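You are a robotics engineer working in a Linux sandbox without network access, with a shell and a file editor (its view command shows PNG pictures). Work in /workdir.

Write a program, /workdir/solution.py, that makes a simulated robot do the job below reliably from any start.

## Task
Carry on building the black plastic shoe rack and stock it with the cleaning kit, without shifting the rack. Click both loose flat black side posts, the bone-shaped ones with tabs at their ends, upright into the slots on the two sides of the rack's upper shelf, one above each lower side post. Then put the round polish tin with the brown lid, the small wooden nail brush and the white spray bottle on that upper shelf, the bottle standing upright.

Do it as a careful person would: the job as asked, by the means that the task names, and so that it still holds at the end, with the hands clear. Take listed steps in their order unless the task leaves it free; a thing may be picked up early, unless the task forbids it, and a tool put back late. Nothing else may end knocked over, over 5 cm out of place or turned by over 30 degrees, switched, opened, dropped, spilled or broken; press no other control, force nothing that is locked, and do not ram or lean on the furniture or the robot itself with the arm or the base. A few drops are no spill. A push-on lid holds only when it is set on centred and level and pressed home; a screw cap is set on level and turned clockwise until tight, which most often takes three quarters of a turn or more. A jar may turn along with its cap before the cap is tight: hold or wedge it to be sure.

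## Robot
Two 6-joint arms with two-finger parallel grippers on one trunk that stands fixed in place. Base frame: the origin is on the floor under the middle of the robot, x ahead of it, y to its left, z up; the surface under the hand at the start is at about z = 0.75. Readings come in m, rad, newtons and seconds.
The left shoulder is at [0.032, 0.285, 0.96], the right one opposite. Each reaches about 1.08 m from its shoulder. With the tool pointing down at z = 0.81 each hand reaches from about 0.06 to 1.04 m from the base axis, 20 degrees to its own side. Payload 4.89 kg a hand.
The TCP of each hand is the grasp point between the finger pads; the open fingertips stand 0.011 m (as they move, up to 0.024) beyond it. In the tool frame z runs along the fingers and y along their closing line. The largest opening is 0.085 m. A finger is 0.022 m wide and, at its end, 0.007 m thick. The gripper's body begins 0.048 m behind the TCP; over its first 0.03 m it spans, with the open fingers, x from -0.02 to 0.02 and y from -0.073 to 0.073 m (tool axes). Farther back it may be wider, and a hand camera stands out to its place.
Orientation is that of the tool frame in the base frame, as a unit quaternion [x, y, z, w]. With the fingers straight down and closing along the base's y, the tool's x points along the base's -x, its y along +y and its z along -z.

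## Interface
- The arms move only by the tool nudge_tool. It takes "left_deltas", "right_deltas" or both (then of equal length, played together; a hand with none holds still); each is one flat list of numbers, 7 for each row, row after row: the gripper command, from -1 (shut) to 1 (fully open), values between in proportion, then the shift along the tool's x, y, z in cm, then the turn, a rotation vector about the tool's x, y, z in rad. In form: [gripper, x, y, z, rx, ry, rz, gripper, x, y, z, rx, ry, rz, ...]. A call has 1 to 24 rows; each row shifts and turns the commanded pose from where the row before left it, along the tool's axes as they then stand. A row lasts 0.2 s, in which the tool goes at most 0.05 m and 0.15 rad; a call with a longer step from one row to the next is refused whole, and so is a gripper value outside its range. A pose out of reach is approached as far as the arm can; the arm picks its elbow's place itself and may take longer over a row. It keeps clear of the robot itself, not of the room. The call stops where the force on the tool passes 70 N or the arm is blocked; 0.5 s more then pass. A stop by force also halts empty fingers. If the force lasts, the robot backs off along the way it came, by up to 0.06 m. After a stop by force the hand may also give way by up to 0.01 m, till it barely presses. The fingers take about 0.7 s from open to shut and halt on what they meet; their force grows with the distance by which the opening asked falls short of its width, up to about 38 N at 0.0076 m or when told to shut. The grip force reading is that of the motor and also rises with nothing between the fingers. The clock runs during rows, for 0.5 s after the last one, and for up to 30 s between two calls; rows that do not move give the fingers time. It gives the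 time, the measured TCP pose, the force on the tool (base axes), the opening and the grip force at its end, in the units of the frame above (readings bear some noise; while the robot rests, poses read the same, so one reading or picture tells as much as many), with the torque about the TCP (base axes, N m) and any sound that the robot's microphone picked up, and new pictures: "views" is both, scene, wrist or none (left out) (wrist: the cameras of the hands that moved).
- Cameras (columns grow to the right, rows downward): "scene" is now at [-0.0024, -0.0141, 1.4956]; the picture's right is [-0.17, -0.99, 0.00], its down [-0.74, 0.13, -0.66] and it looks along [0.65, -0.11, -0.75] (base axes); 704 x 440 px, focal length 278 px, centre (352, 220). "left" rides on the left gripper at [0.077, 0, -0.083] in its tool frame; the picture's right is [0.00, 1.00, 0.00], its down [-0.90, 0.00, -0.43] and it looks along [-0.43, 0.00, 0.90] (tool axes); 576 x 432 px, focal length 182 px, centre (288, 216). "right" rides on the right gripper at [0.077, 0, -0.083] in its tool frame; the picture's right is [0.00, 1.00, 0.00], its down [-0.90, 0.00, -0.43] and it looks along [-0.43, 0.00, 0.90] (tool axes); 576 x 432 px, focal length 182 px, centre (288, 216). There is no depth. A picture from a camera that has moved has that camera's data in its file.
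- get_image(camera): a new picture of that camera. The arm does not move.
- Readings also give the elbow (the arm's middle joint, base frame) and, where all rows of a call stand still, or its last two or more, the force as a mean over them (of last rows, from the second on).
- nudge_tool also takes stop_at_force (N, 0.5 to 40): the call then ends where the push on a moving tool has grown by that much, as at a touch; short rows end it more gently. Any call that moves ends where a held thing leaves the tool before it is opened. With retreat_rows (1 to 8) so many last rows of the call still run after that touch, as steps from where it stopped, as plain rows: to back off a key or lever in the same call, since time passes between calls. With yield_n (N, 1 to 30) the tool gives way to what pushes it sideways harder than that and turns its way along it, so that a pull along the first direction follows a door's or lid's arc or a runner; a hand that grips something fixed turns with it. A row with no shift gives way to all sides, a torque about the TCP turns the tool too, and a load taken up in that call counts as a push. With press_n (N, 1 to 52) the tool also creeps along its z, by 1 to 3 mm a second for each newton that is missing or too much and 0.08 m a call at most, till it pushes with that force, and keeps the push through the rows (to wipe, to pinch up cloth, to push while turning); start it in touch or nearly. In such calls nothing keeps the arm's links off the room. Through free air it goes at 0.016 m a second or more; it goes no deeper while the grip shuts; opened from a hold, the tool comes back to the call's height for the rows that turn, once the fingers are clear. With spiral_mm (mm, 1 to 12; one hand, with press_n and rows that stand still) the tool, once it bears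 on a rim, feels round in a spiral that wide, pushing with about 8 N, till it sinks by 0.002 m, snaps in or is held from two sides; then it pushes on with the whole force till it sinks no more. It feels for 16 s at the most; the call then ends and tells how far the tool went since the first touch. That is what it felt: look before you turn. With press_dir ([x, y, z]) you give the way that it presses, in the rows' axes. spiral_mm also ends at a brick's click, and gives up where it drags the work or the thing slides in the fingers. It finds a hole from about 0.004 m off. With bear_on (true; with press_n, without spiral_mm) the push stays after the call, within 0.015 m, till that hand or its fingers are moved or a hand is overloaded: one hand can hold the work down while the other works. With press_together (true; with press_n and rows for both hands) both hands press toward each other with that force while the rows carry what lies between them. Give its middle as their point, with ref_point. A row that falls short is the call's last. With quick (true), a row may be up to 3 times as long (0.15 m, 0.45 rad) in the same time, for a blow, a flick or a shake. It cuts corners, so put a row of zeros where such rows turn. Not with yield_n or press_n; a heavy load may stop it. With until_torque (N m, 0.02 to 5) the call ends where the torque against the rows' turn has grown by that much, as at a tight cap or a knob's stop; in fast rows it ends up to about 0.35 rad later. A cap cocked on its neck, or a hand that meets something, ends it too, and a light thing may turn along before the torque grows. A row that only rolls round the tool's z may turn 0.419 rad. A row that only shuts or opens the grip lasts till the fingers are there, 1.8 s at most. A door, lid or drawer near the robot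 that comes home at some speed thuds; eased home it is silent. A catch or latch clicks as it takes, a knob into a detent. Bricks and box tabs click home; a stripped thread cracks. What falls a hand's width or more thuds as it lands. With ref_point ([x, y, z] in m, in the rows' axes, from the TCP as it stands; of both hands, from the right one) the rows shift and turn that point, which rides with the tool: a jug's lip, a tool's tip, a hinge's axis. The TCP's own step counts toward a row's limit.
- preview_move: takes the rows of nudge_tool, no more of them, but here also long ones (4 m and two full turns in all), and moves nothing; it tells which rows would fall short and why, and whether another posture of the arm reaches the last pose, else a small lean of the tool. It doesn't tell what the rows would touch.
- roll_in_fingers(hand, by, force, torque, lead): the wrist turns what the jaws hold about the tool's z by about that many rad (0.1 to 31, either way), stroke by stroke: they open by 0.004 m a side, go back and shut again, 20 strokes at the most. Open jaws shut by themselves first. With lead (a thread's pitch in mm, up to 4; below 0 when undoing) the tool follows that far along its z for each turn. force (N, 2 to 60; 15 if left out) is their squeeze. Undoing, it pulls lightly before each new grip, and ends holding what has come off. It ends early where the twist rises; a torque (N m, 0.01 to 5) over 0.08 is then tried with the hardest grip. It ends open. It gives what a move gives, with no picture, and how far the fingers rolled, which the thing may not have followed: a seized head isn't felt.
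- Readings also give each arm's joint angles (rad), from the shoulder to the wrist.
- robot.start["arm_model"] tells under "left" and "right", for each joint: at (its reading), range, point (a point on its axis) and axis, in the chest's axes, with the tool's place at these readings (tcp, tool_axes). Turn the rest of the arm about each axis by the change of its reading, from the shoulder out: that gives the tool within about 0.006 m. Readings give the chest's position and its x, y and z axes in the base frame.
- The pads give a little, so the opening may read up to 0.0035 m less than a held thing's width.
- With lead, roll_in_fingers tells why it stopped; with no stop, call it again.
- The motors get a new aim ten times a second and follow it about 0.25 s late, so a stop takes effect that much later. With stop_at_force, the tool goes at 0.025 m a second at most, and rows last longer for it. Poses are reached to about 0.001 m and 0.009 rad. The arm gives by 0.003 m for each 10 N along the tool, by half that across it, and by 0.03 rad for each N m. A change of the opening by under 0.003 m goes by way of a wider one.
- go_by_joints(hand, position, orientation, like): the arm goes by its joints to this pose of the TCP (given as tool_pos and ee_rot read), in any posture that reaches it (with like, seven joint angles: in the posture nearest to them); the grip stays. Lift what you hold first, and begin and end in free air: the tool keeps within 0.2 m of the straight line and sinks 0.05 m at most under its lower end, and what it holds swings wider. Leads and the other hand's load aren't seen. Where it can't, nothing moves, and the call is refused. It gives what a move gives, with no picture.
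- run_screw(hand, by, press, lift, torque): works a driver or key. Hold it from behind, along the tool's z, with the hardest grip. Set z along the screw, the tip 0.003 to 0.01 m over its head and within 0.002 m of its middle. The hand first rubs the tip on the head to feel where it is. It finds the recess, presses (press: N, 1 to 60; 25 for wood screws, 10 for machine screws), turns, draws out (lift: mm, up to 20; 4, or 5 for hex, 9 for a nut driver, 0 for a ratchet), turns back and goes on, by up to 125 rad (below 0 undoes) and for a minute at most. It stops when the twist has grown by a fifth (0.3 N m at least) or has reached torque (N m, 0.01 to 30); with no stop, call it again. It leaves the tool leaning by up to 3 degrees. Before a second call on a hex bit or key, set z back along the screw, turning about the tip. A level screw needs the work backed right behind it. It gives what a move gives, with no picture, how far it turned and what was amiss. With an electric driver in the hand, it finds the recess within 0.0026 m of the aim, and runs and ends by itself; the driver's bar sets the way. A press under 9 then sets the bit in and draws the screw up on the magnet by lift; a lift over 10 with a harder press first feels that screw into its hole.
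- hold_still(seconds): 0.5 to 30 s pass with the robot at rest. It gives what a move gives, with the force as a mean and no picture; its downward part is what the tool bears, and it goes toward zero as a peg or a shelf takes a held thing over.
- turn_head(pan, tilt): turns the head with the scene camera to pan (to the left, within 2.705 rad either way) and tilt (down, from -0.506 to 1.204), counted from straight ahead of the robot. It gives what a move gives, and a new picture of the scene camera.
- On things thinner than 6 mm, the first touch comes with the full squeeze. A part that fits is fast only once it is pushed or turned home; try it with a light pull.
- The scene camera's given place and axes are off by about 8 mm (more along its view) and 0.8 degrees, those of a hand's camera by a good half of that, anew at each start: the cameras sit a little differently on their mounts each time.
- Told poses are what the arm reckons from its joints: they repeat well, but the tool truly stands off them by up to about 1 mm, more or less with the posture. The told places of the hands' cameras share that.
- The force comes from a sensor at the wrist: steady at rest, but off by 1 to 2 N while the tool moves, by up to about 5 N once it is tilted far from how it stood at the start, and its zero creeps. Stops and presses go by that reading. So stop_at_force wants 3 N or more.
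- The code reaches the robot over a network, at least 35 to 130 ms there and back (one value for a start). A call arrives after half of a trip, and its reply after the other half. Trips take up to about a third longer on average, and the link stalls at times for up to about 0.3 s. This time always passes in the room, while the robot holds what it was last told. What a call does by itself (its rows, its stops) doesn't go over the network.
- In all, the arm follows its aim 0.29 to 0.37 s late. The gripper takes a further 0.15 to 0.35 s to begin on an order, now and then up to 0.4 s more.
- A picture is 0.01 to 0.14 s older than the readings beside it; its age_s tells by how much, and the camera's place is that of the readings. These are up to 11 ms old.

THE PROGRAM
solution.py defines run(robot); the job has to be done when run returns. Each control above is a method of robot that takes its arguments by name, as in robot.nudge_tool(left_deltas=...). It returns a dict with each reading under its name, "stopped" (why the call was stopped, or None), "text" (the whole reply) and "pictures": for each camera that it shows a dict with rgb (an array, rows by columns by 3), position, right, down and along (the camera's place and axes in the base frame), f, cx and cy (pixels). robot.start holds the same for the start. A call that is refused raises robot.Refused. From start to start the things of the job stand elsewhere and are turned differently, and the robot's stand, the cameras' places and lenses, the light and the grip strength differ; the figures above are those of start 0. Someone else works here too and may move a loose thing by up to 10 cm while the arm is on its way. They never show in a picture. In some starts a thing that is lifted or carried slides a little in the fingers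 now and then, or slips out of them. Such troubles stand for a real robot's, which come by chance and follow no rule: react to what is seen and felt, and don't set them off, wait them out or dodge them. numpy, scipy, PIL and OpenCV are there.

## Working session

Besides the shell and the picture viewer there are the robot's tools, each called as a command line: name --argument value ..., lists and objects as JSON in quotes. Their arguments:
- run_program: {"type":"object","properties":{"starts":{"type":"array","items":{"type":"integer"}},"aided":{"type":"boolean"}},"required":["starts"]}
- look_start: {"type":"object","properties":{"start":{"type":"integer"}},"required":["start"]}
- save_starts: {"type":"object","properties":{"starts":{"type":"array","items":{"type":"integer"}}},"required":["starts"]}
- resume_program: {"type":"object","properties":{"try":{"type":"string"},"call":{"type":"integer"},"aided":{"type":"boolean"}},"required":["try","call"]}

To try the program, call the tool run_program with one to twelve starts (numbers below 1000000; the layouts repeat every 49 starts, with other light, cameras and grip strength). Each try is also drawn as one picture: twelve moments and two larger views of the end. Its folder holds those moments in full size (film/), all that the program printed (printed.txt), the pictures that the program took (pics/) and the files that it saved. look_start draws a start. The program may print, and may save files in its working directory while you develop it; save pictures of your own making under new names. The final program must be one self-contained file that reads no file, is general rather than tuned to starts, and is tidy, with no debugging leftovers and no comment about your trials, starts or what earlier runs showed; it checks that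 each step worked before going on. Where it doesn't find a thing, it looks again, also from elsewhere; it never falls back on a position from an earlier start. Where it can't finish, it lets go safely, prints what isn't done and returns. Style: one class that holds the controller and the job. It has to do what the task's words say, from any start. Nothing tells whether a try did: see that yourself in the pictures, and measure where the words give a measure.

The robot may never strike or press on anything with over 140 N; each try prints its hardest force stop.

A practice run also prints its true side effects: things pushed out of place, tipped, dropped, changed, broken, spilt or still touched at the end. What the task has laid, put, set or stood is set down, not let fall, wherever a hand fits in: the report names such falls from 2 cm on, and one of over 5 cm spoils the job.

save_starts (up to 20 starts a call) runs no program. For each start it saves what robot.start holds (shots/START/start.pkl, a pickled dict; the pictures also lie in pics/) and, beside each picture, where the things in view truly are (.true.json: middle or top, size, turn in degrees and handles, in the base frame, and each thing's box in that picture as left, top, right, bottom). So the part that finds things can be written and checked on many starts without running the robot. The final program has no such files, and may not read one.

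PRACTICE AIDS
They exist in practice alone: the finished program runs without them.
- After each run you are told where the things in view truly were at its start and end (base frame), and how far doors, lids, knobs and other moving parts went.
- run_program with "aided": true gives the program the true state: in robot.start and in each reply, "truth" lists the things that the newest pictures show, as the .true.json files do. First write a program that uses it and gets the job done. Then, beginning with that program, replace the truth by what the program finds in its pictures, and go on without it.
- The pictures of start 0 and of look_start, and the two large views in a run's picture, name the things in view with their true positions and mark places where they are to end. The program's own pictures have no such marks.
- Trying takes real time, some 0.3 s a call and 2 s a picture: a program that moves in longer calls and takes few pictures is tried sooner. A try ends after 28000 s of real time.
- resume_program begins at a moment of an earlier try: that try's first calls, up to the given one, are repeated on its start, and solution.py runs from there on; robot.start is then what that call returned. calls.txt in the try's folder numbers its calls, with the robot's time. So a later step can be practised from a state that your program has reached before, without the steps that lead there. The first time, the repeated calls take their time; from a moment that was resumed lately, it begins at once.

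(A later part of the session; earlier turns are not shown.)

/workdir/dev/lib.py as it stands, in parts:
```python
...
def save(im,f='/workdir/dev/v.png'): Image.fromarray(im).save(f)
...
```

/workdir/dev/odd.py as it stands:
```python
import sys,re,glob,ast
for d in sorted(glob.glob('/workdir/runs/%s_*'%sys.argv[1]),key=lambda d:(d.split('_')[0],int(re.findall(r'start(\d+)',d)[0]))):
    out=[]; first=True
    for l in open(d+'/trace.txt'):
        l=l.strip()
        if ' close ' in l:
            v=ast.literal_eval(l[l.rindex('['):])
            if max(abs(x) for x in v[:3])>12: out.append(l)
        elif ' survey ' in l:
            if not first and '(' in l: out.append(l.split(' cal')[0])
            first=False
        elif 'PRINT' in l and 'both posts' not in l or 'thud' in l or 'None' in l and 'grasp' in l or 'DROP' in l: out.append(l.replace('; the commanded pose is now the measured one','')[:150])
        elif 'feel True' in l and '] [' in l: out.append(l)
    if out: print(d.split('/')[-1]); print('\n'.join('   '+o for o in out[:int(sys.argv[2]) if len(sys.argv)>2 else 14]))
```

```bash
cd /workdir; ls; ls dev dev/src; cat dev/build.sh; wc -l dev/src/*; python3 dev/odd.py 027 9 | head -80
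```

```text
__pycache__
dev
pics
runs
shots
solution.py
start0
dev:
ba.py
base.py
build.sh
cal0.pkl
cal1.py
cal2.pkl
cal2.py
cal3.pkl
cal3.py
cal4.py
cal5.py
collect.py
drops.pkl
e1.py
e2.py
e3.py
e4.py
e5.py
e6.py
e7.py
e8.py
ed.py
exp.sh
kin.py
lay.pkl
lay.py
lib.py
log_part.py
m0.png
m1.png
m2.png
m3.png
m4.png
mont.py
odd.py
plan1.py
plan2.py
posts.pkl
replay.py
show.py
sight.pkl
src
src_v1
src_v2
src_v3
summ.py
summ2.py
t1.py
t10.py
t2.py
t20.py
t21.py
t22.py
t23.py
t24.py
t25.py
t26.py
t27.py
t28.py
t29.py
t3.py
t30.py
t31.py
t32.py
t33.py
t34.py
t35.py
t36.py
t37.py
t38.py
t39.py
t4.py
t40.py
t41.py
t42.py
t43.py
t44.py
t45.py
t46.py
t47.py
t48.py
t49.py
t5.py
t50.py
t51.py
t6.py
t7.py
t8.py
t9.py
v.png
vis.py
x1.py
x2.py
x3.py
x4.py

dev/src:
a_head.py
b_geom.py
c_shapes.py
d_vision.py
e_class_motion.py
f_class_job.py
cd /workdir/dev; cat src/[a-z]_*.py > /workdir/solution.py; [ "$1" = final ] || cat log_part.py >> /workdir/solution.py; python3 -m py_compile /workdir/solution.py; wc -l /workdir/solution.py
   33 dev/src/a_head.py
  167 dev/src/b_geom.py
  158 dev/src/c_shapes.py
  298 dev/src/d_vision.py
  266 dev/src/e_class_motion.py
  378 dev/src/f_class_job.py
 1300 total
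027_start92
   [29 66s] survey brush(850.5 147.8 750.0 | 168.4)
027_start98
   [45 103s] feel True [8.7, 0.3, -2.8] [-15.2, 0.3, 0.1, -0.1, 0.2, -0.2]
   [88 206s] close brush (837.8 -79.4 932.2 | 1.6 up 0.00 1.00 0.00) [8.7, 16.6, 17.2, 90.0, 0.1, 0.1]
   [88 206s] PRINT the brush has fallen over
   [94 216s] survey brush(832.8 -90.7 915.0 | -0.4)
027_start99
   [29 66s] survey bottle(489.2 25.6 750.0 | -134.8)
027_start100
   [79 191s]    !  stopped in row 22 (left hand): the held thing left the tool heard: thud
   [79 191s] PRINT the brush slipped out of the fingers
   [84 199s] survey brush(662.1 118.1 750.0 | 157.9)
   [86 209s] close brush (668.8 109.7 784.4 | -22.4 up 0.00 -0.00 -1.00) [-9.4, 5.3, 34.4, -0.5, -180.0, 0.0]
027_start101
   [64 151s] PRINT the tin slipped out of the fingers
   [69 158s] survey tin(664.6 266.3 750.0 | 0.1)
   [93 220s] PRINT the brush slipped out of the fingers
   [107 258s]    !  stopped in row 17 (left hand): the held thing left the tool heard: thud
   [107 258s] PRINT the brush slipped out of the fingers
   [112 265s] survey brush(797.4 243.7 784.4 | 135.3 up 0.00 0.00 -1.00)
   [150 383s] PRINT the bottle slipped out of the fingers
   [155 389s] survey bottle(441.2 -208.7 750.0 | 177.1)
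   [163 415s]    !  stopped in row 19 (right hand): the held thing left the tool heard: thud
```

```bash
cd /workdir; cat dev/src/a_head.py dev/src/f_class_job.py
```

```text
"""Clicks two side posts into a shoe rack's upper shelf and stocks it with the cleaning kit.

Poses are 4x4 matrices in the base frame, lengths are in metres.  Things are found coarsely
by colour and then measured by fitting the outline of a shape model to a close picture.
"""
import collections
import contextlib
import itertools

import cv2
import numpy as np
from scipy.spatial.transform import Rotation

HANDS = ("left", "right")
SIDE = {"left": 1, "right": -1}
OTHER = {"left": "right", "right": "left"}
POSTS = ("left post", "right post")
STEPS = (*POSTS, "tin", "brush", "bottle")
TRIES = 10
TABLE_Z = 0.75
SHELF_Z = TABLE_Z + 0.165
CLUTTER_Z = TABLE_Z + 0.15
FULL_OPENING = 0.085
APPROACH = 0.08
LIFT = 0.04
# A pose whose merit is no higher than this has too little room around it.
RULED_OUT = -0.5

# Poses from which the left hand looks over the table, as (x, y, z, yaw, lean); the right hand's mirror
# them.  The first is where the hands wait.
VANTAGES = [(0.47, 0.4, 1.18, -40, 22), (0.62, 0.25, 1.15, -115, 10), (0.42, 0.12, 1.2, 0, 22),
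            (0.74, 0.33, 1.12, -20, 5), (0.5, 0.3, 1.15, -80, -15)]


    # ------------------------------------------------------------ looking

    def view(self, hand):
        """A picture from a hand, in which the robot's own parts are marked as hidden."""
        picture = self.robot.get_image(camera=hand)["pictures"][hand]
        if self.opening(hand) > FULL_OPENING - 0.001 and self.mounts[hand][1] < 0.95:
            self.mounts[hand] = max(self.mounts[hand], mount_error(make_view(picture)), key=second)
        view = make_view(picture, self.mounts[hand][0])
        hide_balls(view, np.vstack([np.delete(self.limb(hand), CAMERA_BALLS, 0), self.limb(OTHER[hand])]))
        return view

    def sight(self, view, what, level, centre, reach):
        """Sightings of a kind of thing, the best first; of one that may have fallen over, in any way of lying."""
        ways = lies(what) if what in self.upset and what not in self.done else [what]
        return sorted((s for lie in ways for s in find(view, lie, level, centre, reach)), key=second, reverse=True)

    def on_table(self, view, what, centre=None, reach=0.16):
        """Sightings on the table, near a point or anywhere."""
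        if centre is None:
            centre, reach = self.table.mean(0), np.ptp(self.table, axis=0).max() / 2
        if what != "rack":
            for name in ("rack", *self.done):
                view = dict(view, hidden=view["hidden"] | cover(view, self.things[name], BOXES[kind(name)]))
        return [(frame, quality) for frame, quality in self.sight(view, what, TABLE_Z, centre, reach)
                if np.all(frame[:2, 3] > self.table[0] - 0.01) and np.all(frame[:2, 3] < self.table[1] + 0.01)]

    def on_shelf(self, view, what):
        rack = self.things["rack"]
        return [(frame, quality) for frame, quality in self.sight(view, what, SHELF_Z, rack[:2, 3], 0.15)
                if np.abs(apply(inverse(rack), frame[:3, 3])[:2]).max() < 0.13]

    def in_doubt(self, name, frame):
        """Whether a close look has already failed to find a thing in some place."""
        return name in self.missed and distance(frame, self.missed[name]) < 0.03

    def survey(self, wanted):
        """Finds the rack and the loose things, from further places while a wanted one is missing or in doubt."""
        for hand in HANDS:
            self.park(hand)
        views = [self.view(hand) for hand in HANDS]
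        sightings = collections.defaultdict(list)
        found = self.take_stock(views, views, sightings)
        for place, hand in itertools.product(VANTAGES[1:], HANDS):
            if wanted <= found and not any(self.in_doubt(name, self.things[name]) for name in wanted):
                break
            goal = vantage(hand, *place)
            if self.clearance(hand, goal[None], FULL_OPENING)[0] > 0.02:
                self.travel(hand, goal)
                views.append(self.view(hand))
                found = self.take_stock(views[-1:], views, sightings)
                self.park(hand)
        if wanted - found:
            self.upset |= wanted - found
            raise RuntimeError("not found: " + ", ".join(sorted(wanted - found)))

    def take_stock(self, fresh, views, sightings):
        """Adds what the fresh ones of some views show to the sightings and notes the best; returns the names found.

        A thing that was put on the shelf and now shows on the table counts as not done.
        """
        if self.table is None:
            frame, quality = max(map(find_table, fresh), key=second)
            if quality < 0.3:
                return set()
            self.table, fresh = apply(frame, TABLE[0][[0, -1]])[:, :2], views
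        self.free = clear_places(views, self.table)
        sightings["rack"] += [sighting for view in fresh for sighting in self.on_table(view, "rack")]
        if sightings["rack"]:
            rack = max(sightings["rack"], key=second)[0]
            if "rack" not in self.things or distance(rack, self.things["rack"]) > 0.02:
                self.things["rack"] = rack
        if "rack" not in self.things:
            return set()
        loose = [name for name in POSTS if name not in self.done]
        for view in fresh:
            for name in SPOTS:
                sightings[name] += self.on_table(view, name) + ([] if loose else self.on_shelf(view, name))
            posts = self.on_table(view, "post") if loose else []
            for name in loose:
                sightings[name] += posts
        found = likeliest(sightings, SPOTS)
        if "bottle" in found:
            found["bottle"], _ = max(sightings["bottle"], key=lambda seen: seen[1] * head_shows(views, seen[0]) ** 6)
        posts = sorted(likeliest(sightings, loose).values(), key=lambda frame: -frame[1, 3])
        if len(posts) == len(loose):
            found.update(zip(loose, posts))
        for name, frame in found.items():
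            if name in self.done and not is_on_shelf(frame) and not self.in_doubt(name, frame):
                self.done.remove(name)
            if name not in self.done:
                self.things[name] = frame
        return {"rack", *found}

    def look_closely(self, hand, name):
        """Measures a thing from nearby."""
        view, old = self.view(hand), self.things[name]
        if name == "bottle":
            frame, found, seen = fit_bottle(view, old)
            sightings = [(frame, found)] if found > (0.6 if old[2, 2] > 0.9 else 0.45) and seen > 0.4 else []
        elif is_on_shelf(old):
            sightings = self.on_shelf(view, kind(name))
        else:
            sightings = self.on_table(view, kind(name), old[:2, 3])
        if not sightings:
            self.missed[name] = old
            raise RuntimeError(f"the {name} is not where it was")
        frame = sightings[0][0]
        if name in SPOTS and abs(frame[2, 2]) > 0.9 and angle(frame, old) > 90:
            frame = frame @ turn(z=180)
        self.things[name] = frame

    def holds(self, hand):
        if hand not in self.held:
            return False
        narrowest, widest = GRIPS[self.held[hand].lie].width
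        return narrowest < self.opening(hand) < widest

    def measure_post(self, hand, view, gain=0.2):
        """Measures how the post sits in the fingers; returns the share of its outline that was found.

        The former measure stands unless a new one matches the picture better by some gain.
        """
        before = view["tool"] @ self.held[hand].hold
        pivot = GRIPS["post"].sites[0] @ shift(z=-0.0246)
        moves = move_grid(np.arange(-15, 15.1, 0.75), [0], np.arange(-5, 5.1, 0.5))
        guesses = sorted((scan(view, view["rgb"], POST, before @ pivot @ turn(y=pitch) @ inverse(pivot), moves,
                               signed=False, strong=20) for pitch in np.arange(-12, 12.1, 1.5)), key=second)
        frame, found, _ = max((fit(view, view["rgb"], POST, guess, (3, 2, 3, 3, 4, 3), signed=False, faint=3)
                               for guess in [before] + [guess for guess, _ in guesses[-5:]]), key=second)
        _, unmoved, _ = fit(view, view["rgb"], POST, before, (0.1,) * 6, (2,), signed=False, faint=3)
        if found > max(0.6, unmoved + gain):
            self.held[hand] = self.held[hand]._replace(hold=inverse(view["tool"]) @ frame)
        return max(found, unmoved)

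    def measure_slots(self, hand, view):
        """Corrects the rack's pose by where the slots show under the held post; tells how well they do."""
        name, hold, _ = self.held[hand]
        view = dict(view, hidden=view["hidden"] | cover(view, view["tool"] @ hold, POST))
        image = np.sqrt(220 * view["grey"])
        slots = self.things["rack"] @ SLOT_PLACE[name.split()[0]]
        guess, _ = scan(view, image, SLOTS, slots, move_grid(*[np.arange(-12, 12.1, 0.5)] * 2), gap=1.2, strong=15)
        frame, found, seen = fit(view, image, SLOTS, guess, (2, 2, 0, 0, 0, 0), (2, 2, 2), faint=3)
        if found * seen > 0.55:
            self.things["rack"] = frame @ inverse(slots) @ self.things["rack"]
        return found * seen

    # ------------------------------------------------------------ handling

    def pick(self, name, aside=False):
        """Looks at a thing from close by, grips and lifts it; returns the hand, or None if there is no room."""
        for _ in range(4):
            choice = self.choose_grasp(name, aside)
            if choice is None:
                return None
            hand, grasp, load = choice
            planned = self.things[name]
            self.park(OTHER[hand])
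            self.travel(hand, planned @ grasp @ shift(z=-APPROACH))
            self.look_closely(hand, name)
            goal = self.things[name] @ grasp
            if (distance(planned, self.things[name]) < 0.02 and angle(planned, self.things[name]) < 15
                    and self.pick_room(hand, name, goal[None])[0] > 0.003):
                break
        else:
            raise RuntimeError(f"the {name} does not stay in one place")
        self.take(hand, goal, load)
        self.move(hand, shift(z=LIFT) @ self.tool(hand), step=0.01)
        del self.things[name]
        if load.lie == "post":
            self.measure_post(hand, self.view(hand), gain=-1)
        return hand

    def take(self, hand, goal, load):
        """Feels the last of the way to a grasp and shuts the fingers there."""
        self.upset.add(load.name)
        self.set_grip(hand, GRIPS[load.lie].opening)
        self.move(hand, goal @ shift(z=-0.055))
        if self.feel(hand, goal):
            raise RuntimeError(f"the fingers met something on the way to the {load.name}")
        self.set_grip(hand, 0)
        self.held[hand] = load
        if not self.holds(hand):
            raise RuntimeError(f"the {load.name} is not in the fingers")

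    def let_go(self, hand):
        """Opens the fingers and draws them back."""
        load = self.held.pop(hand)
        self.things[load.name] = self.tool(hand) @ load.hold
        self.set_grip(hand, GRIPS[load.lie].release)
        self.move(hand, self.tool(hand) @ shift(z=-APPROACH), step=0.01)
        self.set_grip(hand, FULL_OPENING)

    def pass_over(self, hand):
        """Gives a thing that was picked up the wrong way round to the other hand; returns that hand."""
        name, hold, _ = self.held[hand]
        grasp = max((turn(z=half) @ RELAYS[name] for half in (0, 180)), key=lambda g: distance(g, inverse(hold)))
        self.park(OTHER[hand])
        self.travel(hand, self.choose_meeting(hand, grasp) @ inverse(hold))
        goal = self.tool(hand) @ hold @ grasp
        self.travel(OTHER[hand], goal @ shift(z=-APPROACH))
        self.take(OTHER[hand], goal, Load(name, inverse(grasp), name))
        self.let_go(hand)
        self.park(hand)
        return OTHER[hand]

    def set_down(self, hand, aside=False):
        """Lowers what a hand holds till the shelf, or a clear part of the table, bears it."""
        name, hold, _ = self.held[hand]
        place, merit = self.choose_place(hand, self.held[hand], aside)
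        if merit <= RULED_OUT:
            raise RuntimeError(f"there is no room to set the {name} down")
        goal = place @ inverse(hold)
        self.travel(hand, shift(z=LIFT) @ goal)
        for _ in range(3):
            touched = self.feel(hand, shift(z=-0.012) @ goal, force=3, step=0.002)
            if not touched or not self.holds(hand):
                raise RuntimeError(f"the {name} did not come to rest")
            if self.tool(hand)[2, 3] < goal[2, 3] + 0.004:
                break
        self.let_go(hand)
        self.things[name] = place

    def station(self, hand, offset):
        """The pose of a hand in which its post is off its seat by some offset."""
        name, hold, _ = self.held[hand]
        return self.seat(name) @ offset @ inverse(hold)

    def above_seat(self, hand):
        return self.tool(hand)[2, 3] - self.station(hand, np.eye(4))[2, 3]

    def start_tabs(self, hand):
        """Lines the held post's tabs up with their slots and lowers them in; tells whether they entered."""
        for offset, go in ((BESIDE_SLOTS, self.travel), (OVER_SLOTS, self.move)):
            if self.choose_place(hand, self.held[hand])[1] <= RULED_OUT:
                return False
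            go(hand, self.station(hand, offset))
            view = self.view(hand)
            if self.measure_post(hand, view) < 0.6:
                return False
        if self.measure_slots(hand, view) < 0.55:
            return False
        for probe in PROBES:
            for height in (0.007, 0.004):
                self.move(hand, self.station(hand, probe @ shift(x=-TAB_LENGTH - height)))
            self.feel(hand, self.station(hand, probe @ shift(x=-0.006)), force=3, step=0.001)
            if self.above_seat(hand) < 0.009:
                return self.holds(hand)
        return False

    def click_in(self, hand):
        """Presses the held post home in its slots.  One that won't go in is laid down for a new grip."""
        name = self.held[hand].name
        if not self.start_tabs(hand):
            self.recover()
            if hand in self.held:
                self.set_down(hand, aside=True)
            raise RuntimeError(f"the tabs of the {name} did not enter their slots")
        for force in (20, 30):
            down = -self.tool(hand)[2, :3]
            self.nudge(hand, np.zeros((10, 6)), press_n=force, spiral_mm=2, press_dir=down.tolist())
            if "snap" in self.state["text"]:
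                break
            self.measure_post(hand, self.view(hand))
        if self.above_seat(hand) > 0.0025:
            raise RuntimeError(f"the {name} did not click in")
        self.let_go(hand)
        self.things[name] = self.seat(name)
        for rise in (0, 0.04, 0.04):
            self.travel(hand, shift(z=rise) @ self.tool(hand))
            view = self.view(hand)
            if fit(view, view["rgb"], POST, self.seat(name), (1, 1, 1, 1, 1, 1), signed=False, faint=3)[1] > 0.5:
                return
        raise RuntimeError(f"the {name} does not stand in its slots")

    def rake(self, name):
        """Draws a low thing into the open with a fingertip."""
        planned = self.things[name]
        hand, goal, stroke = self.choose_rake(name)
        self.park(OTHER[hand])
        self.travel(hand, goal @ shift(z=-APPROACH))
        self.look_closely(hand, name)
        if distance(planned, self.things[name]) < 0.015 and angle(planned, self.things[name]) < 15:
            goal = self.things[name] @ inverse(planned) @ goal
            if self.feel(hand, goal) and distance(self.tool(hand), goal) > 0.008:
                raise RuntimeError(f"the fingers met something on the way behind the {name}")
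            self.feel(hand, stroke @ self.tool(hand), force=8)
            self.move(hand, self.tool(hand) @ shift(z=-APPROACH))

    # ------------------------------------------------------------ the job

    def make_room(self, name):
        """Sets aside what keeps the hands from a thing, or else draws the thing into the open."""
        for other in sorted(self.things.keys() - {name, "rack", *self.done}):
            frame = self.things.pop(other)
            helps = self.choose_grasp(name)
            self.things[other] = frame
            hand = helps and self.pick(other, aside=True)
            if hand:
                self.set_down(hand, aside=True)
                return
        if is_on_shelf(self.things[name]) or lie_of(name, self.things[name]) in ("post", "bottle"):
            raise RuntimeError(f"there is no room to grip the {name}")
        self.rake(name)

    def stock(self, hand):
        """Sets what a hand holds on the upper shelf and sees that it stands there."""
        name = self.held[hand].name
        self.set_down(hand)
        self.look_closely(hand, name)
        if lie_of(name, self.things[name]) != name:
            raise RuntimeError(f"the {name} has fallen over")

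    def advance(self, name):
        """Brings a thing to its place from wherever it is, or else does what has to come first.

        The bottle is always looked for too, since it is tall enough to be in the way of the arms.
        """
        if not self.held:
            self.survey({"rack", name, "bottle"} - set(self.done))
            if not self.pick(name):
                self.make_room(name)
                return
        hand, load = next(iter(self.held.items()))
        wrong_way = load.lie != kind(name)
        if load.name != name or (wrong_way and name not in RELAYS):
            self.set_down(hand, aside=True)
            return
        if wrong_way:
            hand = self.pass_over(hand)
        if name in POSTS:
            self.click_in(hand)
        else:
            self.stock(hand)
        self.done.append(name)

    def recover(self):
        """Gets the hands clear of whatever they were at."""
        for hand in sorted(HANDS, key=self.holds):
            if self.holds(hand):
                self.feel(hand, shift(z=0.03) @ self.tool(hand), force=8)
            elif self.held.pop(hand, None) or distance(self.tool(hand), vantage(hand, *VANTAGES[0])) > 0.05:
                self.set_grip(hand, max(0.06, self.opening(hand) + 0.01))
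                back = self.tool(hand) @ shift(z=-0.06)
                before, after = self.clearance(hand, np.array([self.tool(hand), back]), FULL_OPENING)
                if before < 0.03 and after > min(before, 0.01):
                    self.feel(hand, back, force=8)
                self.set_grip(hand, FULL_OPENING)

    def attempt(self, action, *arguments):
        """Runs a step; if it goes wrong, says so and gets clear."""
        try:
            action(*arguments)
        except (RuntimeError, self.robot.Refused) as trouble:
            print(trouble)
            with contextlib.suppress(self.robot.Refused):
                self.recover()

    def run(self):
        tries = collections.Counter()
        while len(self.done) < len(STEPS):
            name = next(name for name in STEPS if name not in self.done)
            tries[name] += 1
            if tries[name] > TRIES:
                break
            self.attempt(self.advance, name)
            if len(self.done) == len(STEPS):
                self.attempt(self.survey, {"rack"})
        for hand in list(self.held):
            self.attempt(self.set_down, hand, True)
        for hand in HANDS:
            self.attempt(self.park, hand)
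        left = [name for name in STEPS if name not in self.done]
        print("not done: " + ", ".join(left) if left else "both posts are clicked in and the kit is on the shelf")


def run(robot):
    ShoeRackJob(robot).run()
```

```bash
cd /workdir; cat dev/src/d_vision.py
```

```text
# ---------------------------------------------------------------- pictures

def make_view(picture, error=np.eye(4)):
    """A picture with its camera's pose, corrected by how the camera truly sits on its mount."""
    told = np.eye(4)
    told[:3] = np.column_stack([picture[k] for k in ("right", "down", "along", "position")])
    told = pose(told[:3, 3], rotvec(told))
    rgb = np.asarray(picture["rgb"], np.float32)
    some = rgb[::4, ::4].reshape(-1, 3)
    bright = some[np.argsort(some.sum(1))[int(0.8 * len(some)):int(0.95 * len(some))]]
    rgb = rgb * 220 / np.maximum(bright.mean(0), 1)
    return dict(rgb=rgb, grey=rgb.mean(2), camera=told @ error, tool=told @ inverse(CAMERA_MOUNT),
                focal=picture["f"], centre=np.array([picture["cx"], picture["cy"]]) - 0.5,
                hidden=np.zeros(rgb.shape[:2], np.uint8))


def tint(view, hue):
    """An image that is dark where the picture has a hue; for no hue, where it is dark."""
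    if hue is None:
        return view["grey"]
    red, green, blue = np.moveaxis(view["rgb"], 2, 0)
    off = np.degrees(np.arctan2(green - blue, red - green)) - hue
    return 220 - 1.4 * np.hypot(green - blue, red - green) * np.exp(-(off / 20) ** 2)


def project(view, points):
    local = apply(inverse(view["camera"]), points)
    return view["centre"] + view["focal"] * local[..., :2] / np.maximum(local[..., 2:], 0.005)


def rays(view, pixels):
    flat = (np.asarray(pixels, float) - view["centre"]) / view["focal"]
    ahead = np.concatenate([flat, np.ones_like(flat[..., :1])], -1) @ view["camera"][:3, :3].T
    return ahead / np.linalg.norm(ahead, axis=-1, keepdims=True)


def sample(image, pixels, outside=0):
    pixels = np.asarray(pixels, np.float32)
    return cv2.remap(image, pixels[..., 0], pixels[..., 1], cv2.INTER_LINEAR,
                     borderMode=cv2.BORDER_CONSTANT, borderValue=(outside,) * 3)


def in_sight(view, pixels):
    hidden = sample(view["hidden"], np.reshape(pixels, (len(pixels), -1, 2)), 255)
    return hidden.reshape(pixels.shape[:-1]) < 128


def hide_balls(view, balls):
    """Marks the parts of the picture that some balls cover."""
    rows, columns = view["hidden"].shape
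    centres = balls[:, :3] - view["camera"][:3, 3]
    tangents = np.sum(centres ** 2, 1) - balls[:, 3] ** 2
    ahead = rays(view, np.stack(np.meshgrid(np.arange(1.5, columns, 4), np.arange(1.5, rows, 4)), -1))
    covered = (ahead @ centres[tangents > 0].T > np.sqrt(tangents[tangents > 0])).any(2)
    view["hidden"] |= cv2.resize(np.uint8(255 * covered), (columns, rows), interpolation=cv2.INTER_NEAREST)


def cover(view, frame, parts):
    """A mask of the pixels that a shape covers."""
    mask = np.zeros_like(view["hidden"])
    for part in parts:
        hull = cv2.convexHull(np.int32(16 * np.clip(project(view, apply(frame, part)), -5000, 5000)))
        cv2.fillConvexPoly(mask, hull, 255, cv2.LINE_8, 4)
    return mask


def edge_points(view, frame, edges, spacing=2.0):
    """Points along some edges of a model, with the picture direction that points out of it."""
    ends = project(view, apply(frame, edges))
    run = ends[:, 1] - ends[:, 0]
    length = np.linalg.norm(run, axis=1) + 1e-9
    counts = np.clip(np.round(length / spacing + 0.2), 0, 80).astype(int)
    which = np.repeat(np.arange(len(edges)), counts)
    share = ((np.arange(len(which)) - np.repeat(np.cumsum(counts) - counts, counts) + 0.5) / counts[which])[:, None]
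    points = edges[which, 0] * (1 - share) + edges[which, 1] * share
    return points, (run[:, ::-1] * [1, -1] / length[:, None])[which]


def outline(view, frame, shape):
    """Points on the silhouette of a shape, or on an array of edges, and their outward directions."""
    if not isinstance(shape, list):
        return edge_points(view, frame, shape)
    edges, hulls = [], []
    for part in shape:
        pixels = project(view, apply(frame, part))
        order = cv2.convexHull(pixels.astype(np.float32), clockwise=False, returnPoints=False)[:, 0]
        edges.append(np.stack([part[order], part[np.roll(order, -1)]], 1))
        hulls.append(pixels[order])
    points, normals = edge_points(view, frame, np.concatenate(edges))
    probes = project(view, apply(frame, points)) + 0.6 * normals
    free = np.ones(len(points), bool)
    for hull in hulls:
        outward = (np.roll(hull, -1, 0) - hull)[:, ::-1] * [1, -1]
        free &= (probes @ outward.T - np.sum(hull * outward, 1) > 0).any(1)
    return points[free], normals[free]


def rise_across(image, pixels, normals, signed, gap):
    """How much brighter an image is just outside some points than just inside."""
    rise = sample(image, pixels + gap * normals) - sample(image, pixels - gap * normals)
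    return (rise if signed else np.abs(rise)).reshape(*pixels.shape[:-1], -1).mean(-1)


def scan(view, image, shape, frame, moves, signed=True, gap=1.5, strong=40):
    """Tries a shape at many poses near a frame; returns the one with the most edge along its outline."""
    points, normals = outline(view, frame, shape)
    if len(points) < 8:
        return frame, 0.0
    points, normals = points[::len(points) // 120 + 1], normals[::len(points) // 120 + 1]
    frames = frame @ moves
    pixels = project(view, np.einsum("nij,kj->nki", frames[:, :3, :3], points) + frames[:, None, :3, 3])
    rise = np.tanh(rise_across(image, pixels, normals, signed, gap) / strong)
    scores = np.mean(rise * in_sight(view, pixels), 1)
    return frames[scores.argmax()], float(scores.max())


def find_edges(image, pixels, normals, reach, signed):
    """For each point the offset of the best edge along its normal, and that edge's strength."""
    steps = np.arange(-reach, reach + 0.1, 0.5)
    normals = normals[:, None]
    line = pixels[:, None] + steps[:, None] * normals
    rise = sum(rise_across(image, line + k * normals[..., ::-1] * [1, -1], normals, signed, 0.5)
               for k in (-0.7, 0, 0.7)) / 3
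    peaks = (rise[:, 1:-1] >= rise[:, :-2]) & (rise[:, 1:-1] > rise[:, 2:])
    liking = peaks * np.sqrt(np.maximum(rise[:, 1:-1], 0)) * np.exp(-0.5 * (steps[1:-1] / reach) ** 2)
    at, rows = liking.argmax(1) + 1, np.arange(len(pixels))
    before, peak, after = (rise[rows, at + k] for k in (-1, 0, 1))
    offsets = steps[at] + 0.25 * (after - before) / np.maximum(2 * peak - before - after, 1e-3)
    return np.clip(offsets, -reach, reach), np.where(liking.max(1) > 0, peak, 0)


def fit(view, image, shape, frame, slack, reaches=(4, 3, 2, 2), signed=True, faint=5.0):
    """Moves a shape till its outline lies on the edges of an image.

    slack tells how far the pose may be off along and about the shape's own axes (mm, degrees).
    If signed, the thing is darker than its ground.  Returns the pose, the share of the outline
    in sight that was found, and the share that is in sight.
    """
    scale = np.concatenate([np.divide(slack[:3], 1000), np.radians(slack[3:]), [0.3]])
    origin, amounts = frame, np.zeros(7)

    def moved(values):
        return origin @ pose(values[:3] * scale[:3], values[3:6] * scale[3:6])

    def misfit(values):
        return np.sum(project(view, apply(moved(values), points)) * normals, 1) + values[6] * scale[6] - targets

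    for reach in reaches:
        points, normals = outline(view, frame, shape)
        pixels = project(view, apply(frame, points))
        seen = in_sight(view, pixels) if len(points) else []
        if np.sum(seen) < 8:
            return origin, 0.0, 0.0
        points, normals, pixels = points[seen], normals[seen], pixels[seen]
        offsets, strength = find_edges(image, pixels, normals, reach, signed)
        found = np.clip(strength / faint - 0.5, 0, 1)
        targets = np.sum(pixels * normals, 1) + offsets
        for spread in (reach, reach / 2, reach / 4):
            errors = misfit(amounts)
            slopes = np.column_stack([(misfit(amounts + 0.01 * e) - errors) / 0.01 for e in np.eye(7)])
            weights = found / (1 + (errors / spread) ** 2) ** 2 / max(spread, 0.5) ** 2
            amounts = amounts - np.linalg.solve((slopes.T * weights) @ slopes + np.eye(7),
                                                (slopes.T * weights) @ errors + amounts)
        frame = moved(amounts)
    return frame, float(np.mean(found * (np.abs(misfit(amounts)) < 1.0))), float(np.mean(seen))


def mount_error(view):
    """How a hand's camera truly sits, from where it sees the open fingers; and how well they match."""
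    edges = np.concatenate([FINGER_EDGES, (FINGER_EDGES * [1, -1, 1])[:, ::-1]])
    edges = apply(inverse(CAMERA_MOUNT), edges)
    across = np.arange(-10, 10.1, 1)
    moves = move_grid(across, across, np.arange(-18, 19, 1.5))
    frame, _ = scan(view, view["grey"], edges, view["camera"], moves, gap=3)
    frame, found, _ = fit(view, view["grey"], edges, frame, (3, 3, 3, 0.8, 0.8, 0.8), (6, 4, 3, 2, 2), faint=8)
    return inverse(frame) @ view["camera"], found


def is_upright_sheet(shape):
    return np.ptp(shape[0][:, 1]) < 1e-6


def spot(view, image, look, level, centre, reach):
    """Places and headings at which a shape's plan stands out in a map of the picture, the likeliest first."""
    corners = np.vstack(look.shape)
    size = np.hypot(corners[:, 0], corners[:, 1]).max()
    cell = max(0.003, size / 24)
    steps = np.arange(-reach - size, reach + size, cell)
    places = np.stack(np.meshgrid(centre[0] + steps, centre[1] + steps), -1)
    pixels = project(view, np.dstack([places, np.full(places.shape[:2], level + look.shape[0][:, 2].mean())]))
    depth = np.clip(220 - sample(image, pixels), 0, 130) * in_sight(view, pixels)
    half = int(size / cell) + 5
    scores = []
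    for yaw in look.headings:
        plan = np.zeros((2 * half + 1,) * 2, np.float32)
        for part in look.shape:
            hull = cv2.convexHull(np.int32(16 * (apply(turn(z=yaw), part)[:, :2] / cell + half)))
            cv2.fillConvexPoly(plan, hull, 1, cv2.LINE_8, 4)
        if is_upright_sheet(look.shape):
            plan = cv2.dilate(plan, np.ones((7, 7)))
        window = cv2.dilate(plan, cv2.getStructuringElement(cv2.MORPH_ELLIPSE, (9, 9)))
        plan = window * (plan - plan.sum() / window.sum())
        mean, square = (cv2.filter2D(depth ** power, -1, window / window.sum()) for power in (1, 2))
        scores.append(cv2.filter2D(depth, -1, plan) / np.sqrt(np.sum(plan ** 2) * window.sum())
                      / np.sqrt(np.maximum(square - mean ** 2, 0) + 10 ** 2))
    best = np.max(scores, 0)
    peaks = np.argwhere((best == cv2.dilate(best, np.ones((half, half)))) & (best > 0.2))
    return [shift(*places[i, j], level) @ turn(z=look.headings[np.argmax([s[i, j] for s in scores])])
            for i, j in sorted(peaks, key=lambda at: -best[tuple(at)])[:4]]


def settle(view, image, look, guess):
    """Fits a shape that rests on a level surface near a guess; returns what fit returns."""
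    guesses = [guess @ turn(z=yaw) for yaw in look.doubt[1]]
    if is_upright_sheet(look.shape):
        face = shift(y=look.shape[0][0, 1])
        guesses = [guess @ face @ turn(z=yaw) @ inverse(face) for yaw in look.doubt[1]]
        guesses = [g for g in guesses if apply(inverse(g), view["camera"][:3, 3])[1] < -0.06] or guesses
    moves = move_grid(*[np.linspace(-look.doubt[0], look.doubt[0], 25)] * 2)
    guess, _ = max((scan(view, image, look.shape, g, moves) for g in guesses), key=second)
    return fit(view, image, look.shape, guess, (8, 8, 0, 0, 0, 8))


def roughness(view, mask):
    """How much fine texture a part of a picture has."""
    detail = np.abs(view["grey"] - cv2.GaussianBlur(view["grey"], (0, 0), 1.5))
    return np.median(detail[mask > 0]) if mask.any() else 0.0


def find(view, lie, level, centre, reach):
    """The things that lie in a certain way on a level around a point, each with how well it is seen."""
    look = LOOKS[lie]._replace(shape=laid(LOOKS[lie].rest, LOOKS[lie].shape))
    image = tint(view, look.hue)
    fits = [settle(view, image, look, guess) for guess in spot(view, image, look, level, centre, reach)]
    results = []
    for (place, found, seen), end in itertools.product(fits, (0, 180) if abs(look.rest[2, 2]) < 0.5 else [0]):
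        place, hidden, odds = place @ turn(z=end), view["hidden"], look.odds
        if lie in ("upturned brush", "sideways brush"):
            bristles = cover(view, place @ look.rest, BRISTLES)
            hidden, odds = hidden | bristles, odds * min(roughness(view, bristles) / 4, 1.4)
            place, found, _ = fit(dict(view, hidden=hidden), image, look.shape, place, (8, 8, 0, 0, 0, 8))
        depth = 220 - image[(cover(view, place, look.shape) > 0) & (hidden == 0)]
        if found > 0.72 and seen > 0.5 and len(depth) > 40 and np.mean(depth > 12) > 0.6:
            evenness = depth.mean() / np.percentile(depth, 90)
            results.append((place @ look.rest, odds * found ** 3 * seen * len(depth) ** 0.25 * evenness ** 2))
    return results


def likeliest(sightings, names):
    """The best sighting for each of some names, so that no two share a place."""
    found = {}
    for name, frame, _ in sorted(((name, *seen) for name in names for seen in sightings[name]), key=lambda s: -s[2]):
        if name not in found and all(distance(frame, other) > 0.035 for other in found.values()):
            found[name] = frame
    return found


def head_shows(views, frame):
    """How much of the neck and head of a bottle in some pose shows in some pictures."""
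    moves = move_grid(*[np.arange(-9, 10, 3)] * 2)
    return np.mean([max(scan(view, view["rgb"], BOTTLE[1:], frame @ turn(z=flip), moves, signed=False, strong=12)[1]
                        for flip in (0, 180)) for view in views])


def fit_bottle(view, frame):
    """Fits the bottle's silhouette near a pose, with the nozzle either way; returns what fit returns."""
    rest = LOOKS[lie_of("bottle", frame)].rest
    guesses = [frame @ inverse(rest) @ turn(z=yaw) for yaw in range(-15, 16, 5)]
    moves = move_grid(*[np.linspace(-24, 24, 31)] * 2)
    results = []
    for flip in (0, 180):
        shape = laid(rest @ turn(z=flip), BOTTLE)
        guess, _ = max((scan(view, view["rgb"], shape, g, moves, signed=False, strong=12) for g in guesses), key=second)
        results += [fit(view, view["rgb"], shape, start, (5, 5, 0, 0, 0, 5), signed=False, faint=3)
                    for start in (guess, frame @ inverse(rest))]
    place, found, seen = max(results, key=second)
    return place @ rest, found, seen


def find_table(view):
    """The pose of the white table top, and how much of its outline shows."""
    image, steps = 255 - view["grey"], np.arange(-280, 281, 8)
    guess, _ = scan(view, image, TABLE, shift(0.7, -0.1, TABLE_Z), move_grid(steps, steps), gap=3)
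    frame, found, seen = fit(view, image, TABLE, guess, (10, 10, 0, 0, 0, 0))
    return frame, found * seen


def clear_places(views, table):
    """Places on the table with nothing but its white top around them."""
    places = np.stack(np.meshgrid(*[np.arange(low, high, 0.01) for low, high in table.T], TABLE_Z), -1)[:, :, 0]
    white = np.zeros(places.shape[:2], np.uint8)
    for view in views:
        pixels = project(view, places)
        rgb = sample(view["rgb"], pixels)
        white |= in_sight(view, pixels) & (rgb.min(2) > 150) & (np.ptp(rgb, axis=2) < 25)
    clear = cv2.erode(white, np.ones((19, 19)), borderType=cv2.BORDER_CONSTANT, borderValue=0)
    return places[::4, ::4, :2][clear[::4, ::4] > 0]
```

```bash
cd /workdir; grep -n "" runs/027_start98/trace.txt | sed -n '95,150p' | cut -c1-260; ls runs/027_start98 runs/027_start98/pics | head -80
```

```text
runs/027_start98:
calls.txt
film
film.png
log.pkl
pics
printed.txt
solution.py
trace.txt

runs/027_start98/pics:
000_left.json
000_left.png
000_right.json
000_right.png
000_scene.json
000_scene.png
004_left.json
004_left.png
005_right.json
005_right.png
008_left.json
008_left.png
015_left.json
015_left.png
020_left.json
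020_left.png
022_left.json
022_left.png
033_left.json
033_left.png
037_left.json
037_left.png
038_right.json
038_right.png
041_right.json
041_right.png
048_right.json
048_right.png
053_right.json
053_right.png
055_right.json
055_right.png
069_right.json
069_right.png
073_left.json
073_left.png
074_right.json
074_right.png
077_left.json
077_left.png
092_left.json
092_left.png
095_left.json
095_left.png
096_right.json
096_right.png
098_left.json
098_left.png
113_left.json
113_left.png
119_left.json
119_left.png
120_right.json
120_right.png
124_right.json
124_right.png
136_right.json
136_right.png
140_left.json
140_left.png
141_right.json
141_right.png
143_right.json
143_right.png
156_right.json
156_right.png
158_left.json
158_left.png
159_right.json
```

```bash
cd /workdir; grep -nE "^\s*\[(7[3-9]|8[0-9]|9[0-9]|10[0-9]|11[0-9]) " runs/027_start98/trace.txt | cut -c1-260 | head -90; python3 -c "
from PIL import Image
a=Image.open('runs/027_start98/pics/092_left.png').resize((1152,864),Image.LANCZOS); a.save('dev/v.png')"
```

```text
35:[74 167s] survey cal [0.96, 0.9]
36:[74 167s] grasp brush ('left', 'brush', 33, 180)
37:[76 176s] close brush (957.8 111.2 750.0 | 92.5) [-0.9, 1.8, 0.0, 0.0, 0.0, -1.5]
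38:[79 182s] feel False [0.6, 0.3, 0.2] 
39:[84 200s]    !  stopped in row 23 (left hand): the force on the tool changed by as much as was asked; the commanded pose now lies on the row's line, as far along as the tool got
40:[84 200s] feel True [-6.0, 0.3, -10.4] (828.8 -96.1 915.0 | 1.4)
41:[84 200s] let go (828.8 -96.1 915.0 | 1.4) open 0.0358 [-1.0, 1.6, 0.9]
42:[88 206s] close brush (837.8 -79.4 932.2 | 1.6 up 0.00 1.00 0.00) [8.7, 16.6, 17.2, 90.0, 0.1, 0.1]
43:[88 206s] PRINT the brush has fallen over
44:[90 210s] feel False [-0.2, -0.8, -0.1] 
45:[94 216s] survey brush(832.8 -90.7 915.0 | -0.4) cal [0.96, 0.9]
46:[94 216s] grasp brush ('right', 'brush', 0, 180)
47:[97 230s] close brush (828.2 -94.1 915.0 | 1.2) [-4.6, -3.4, 0.0, 0.0, 0.0, 1.6]
48:[100 236s] feel False [0.4, -0.6, -0.4] 
49:[104 249s]    !  stopped in row 22 (right hand): the force on the tool changed by as much as was asked; the commanded pose now lies on the row's line, as far along as the tool got
50:[104 249s] feel True [-0.1, -0.3, -13.0] (844.5 -95.7 916.0 | 166.6)
51:[104 249s] let go (844.5 -95.7 916.0 | 166.6) open 0.0355 [0.3, -0.6, 0.1]
52:[108 255s] close brush (844.6 -94.8 915.0 | 166.4) [0.2, -1.1, 0.0, 0.0, 0.0, -0.2]
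53:[112 262s] survey cal [0.96, 0.9]
54:[112 262s] grasp bottle ('right', 'bottle', 20, 180)
55:[114 270s] bottlefit 0.83 1.00
56:[114 270s] close bottle (502.7 -110.6 750.0 | -149.7) [2.5, 2.3, 0.0, 0.0, 0.0, -1.8]
57:[117 276s] feel False [-0.1, -0.2, 0.7] 
```

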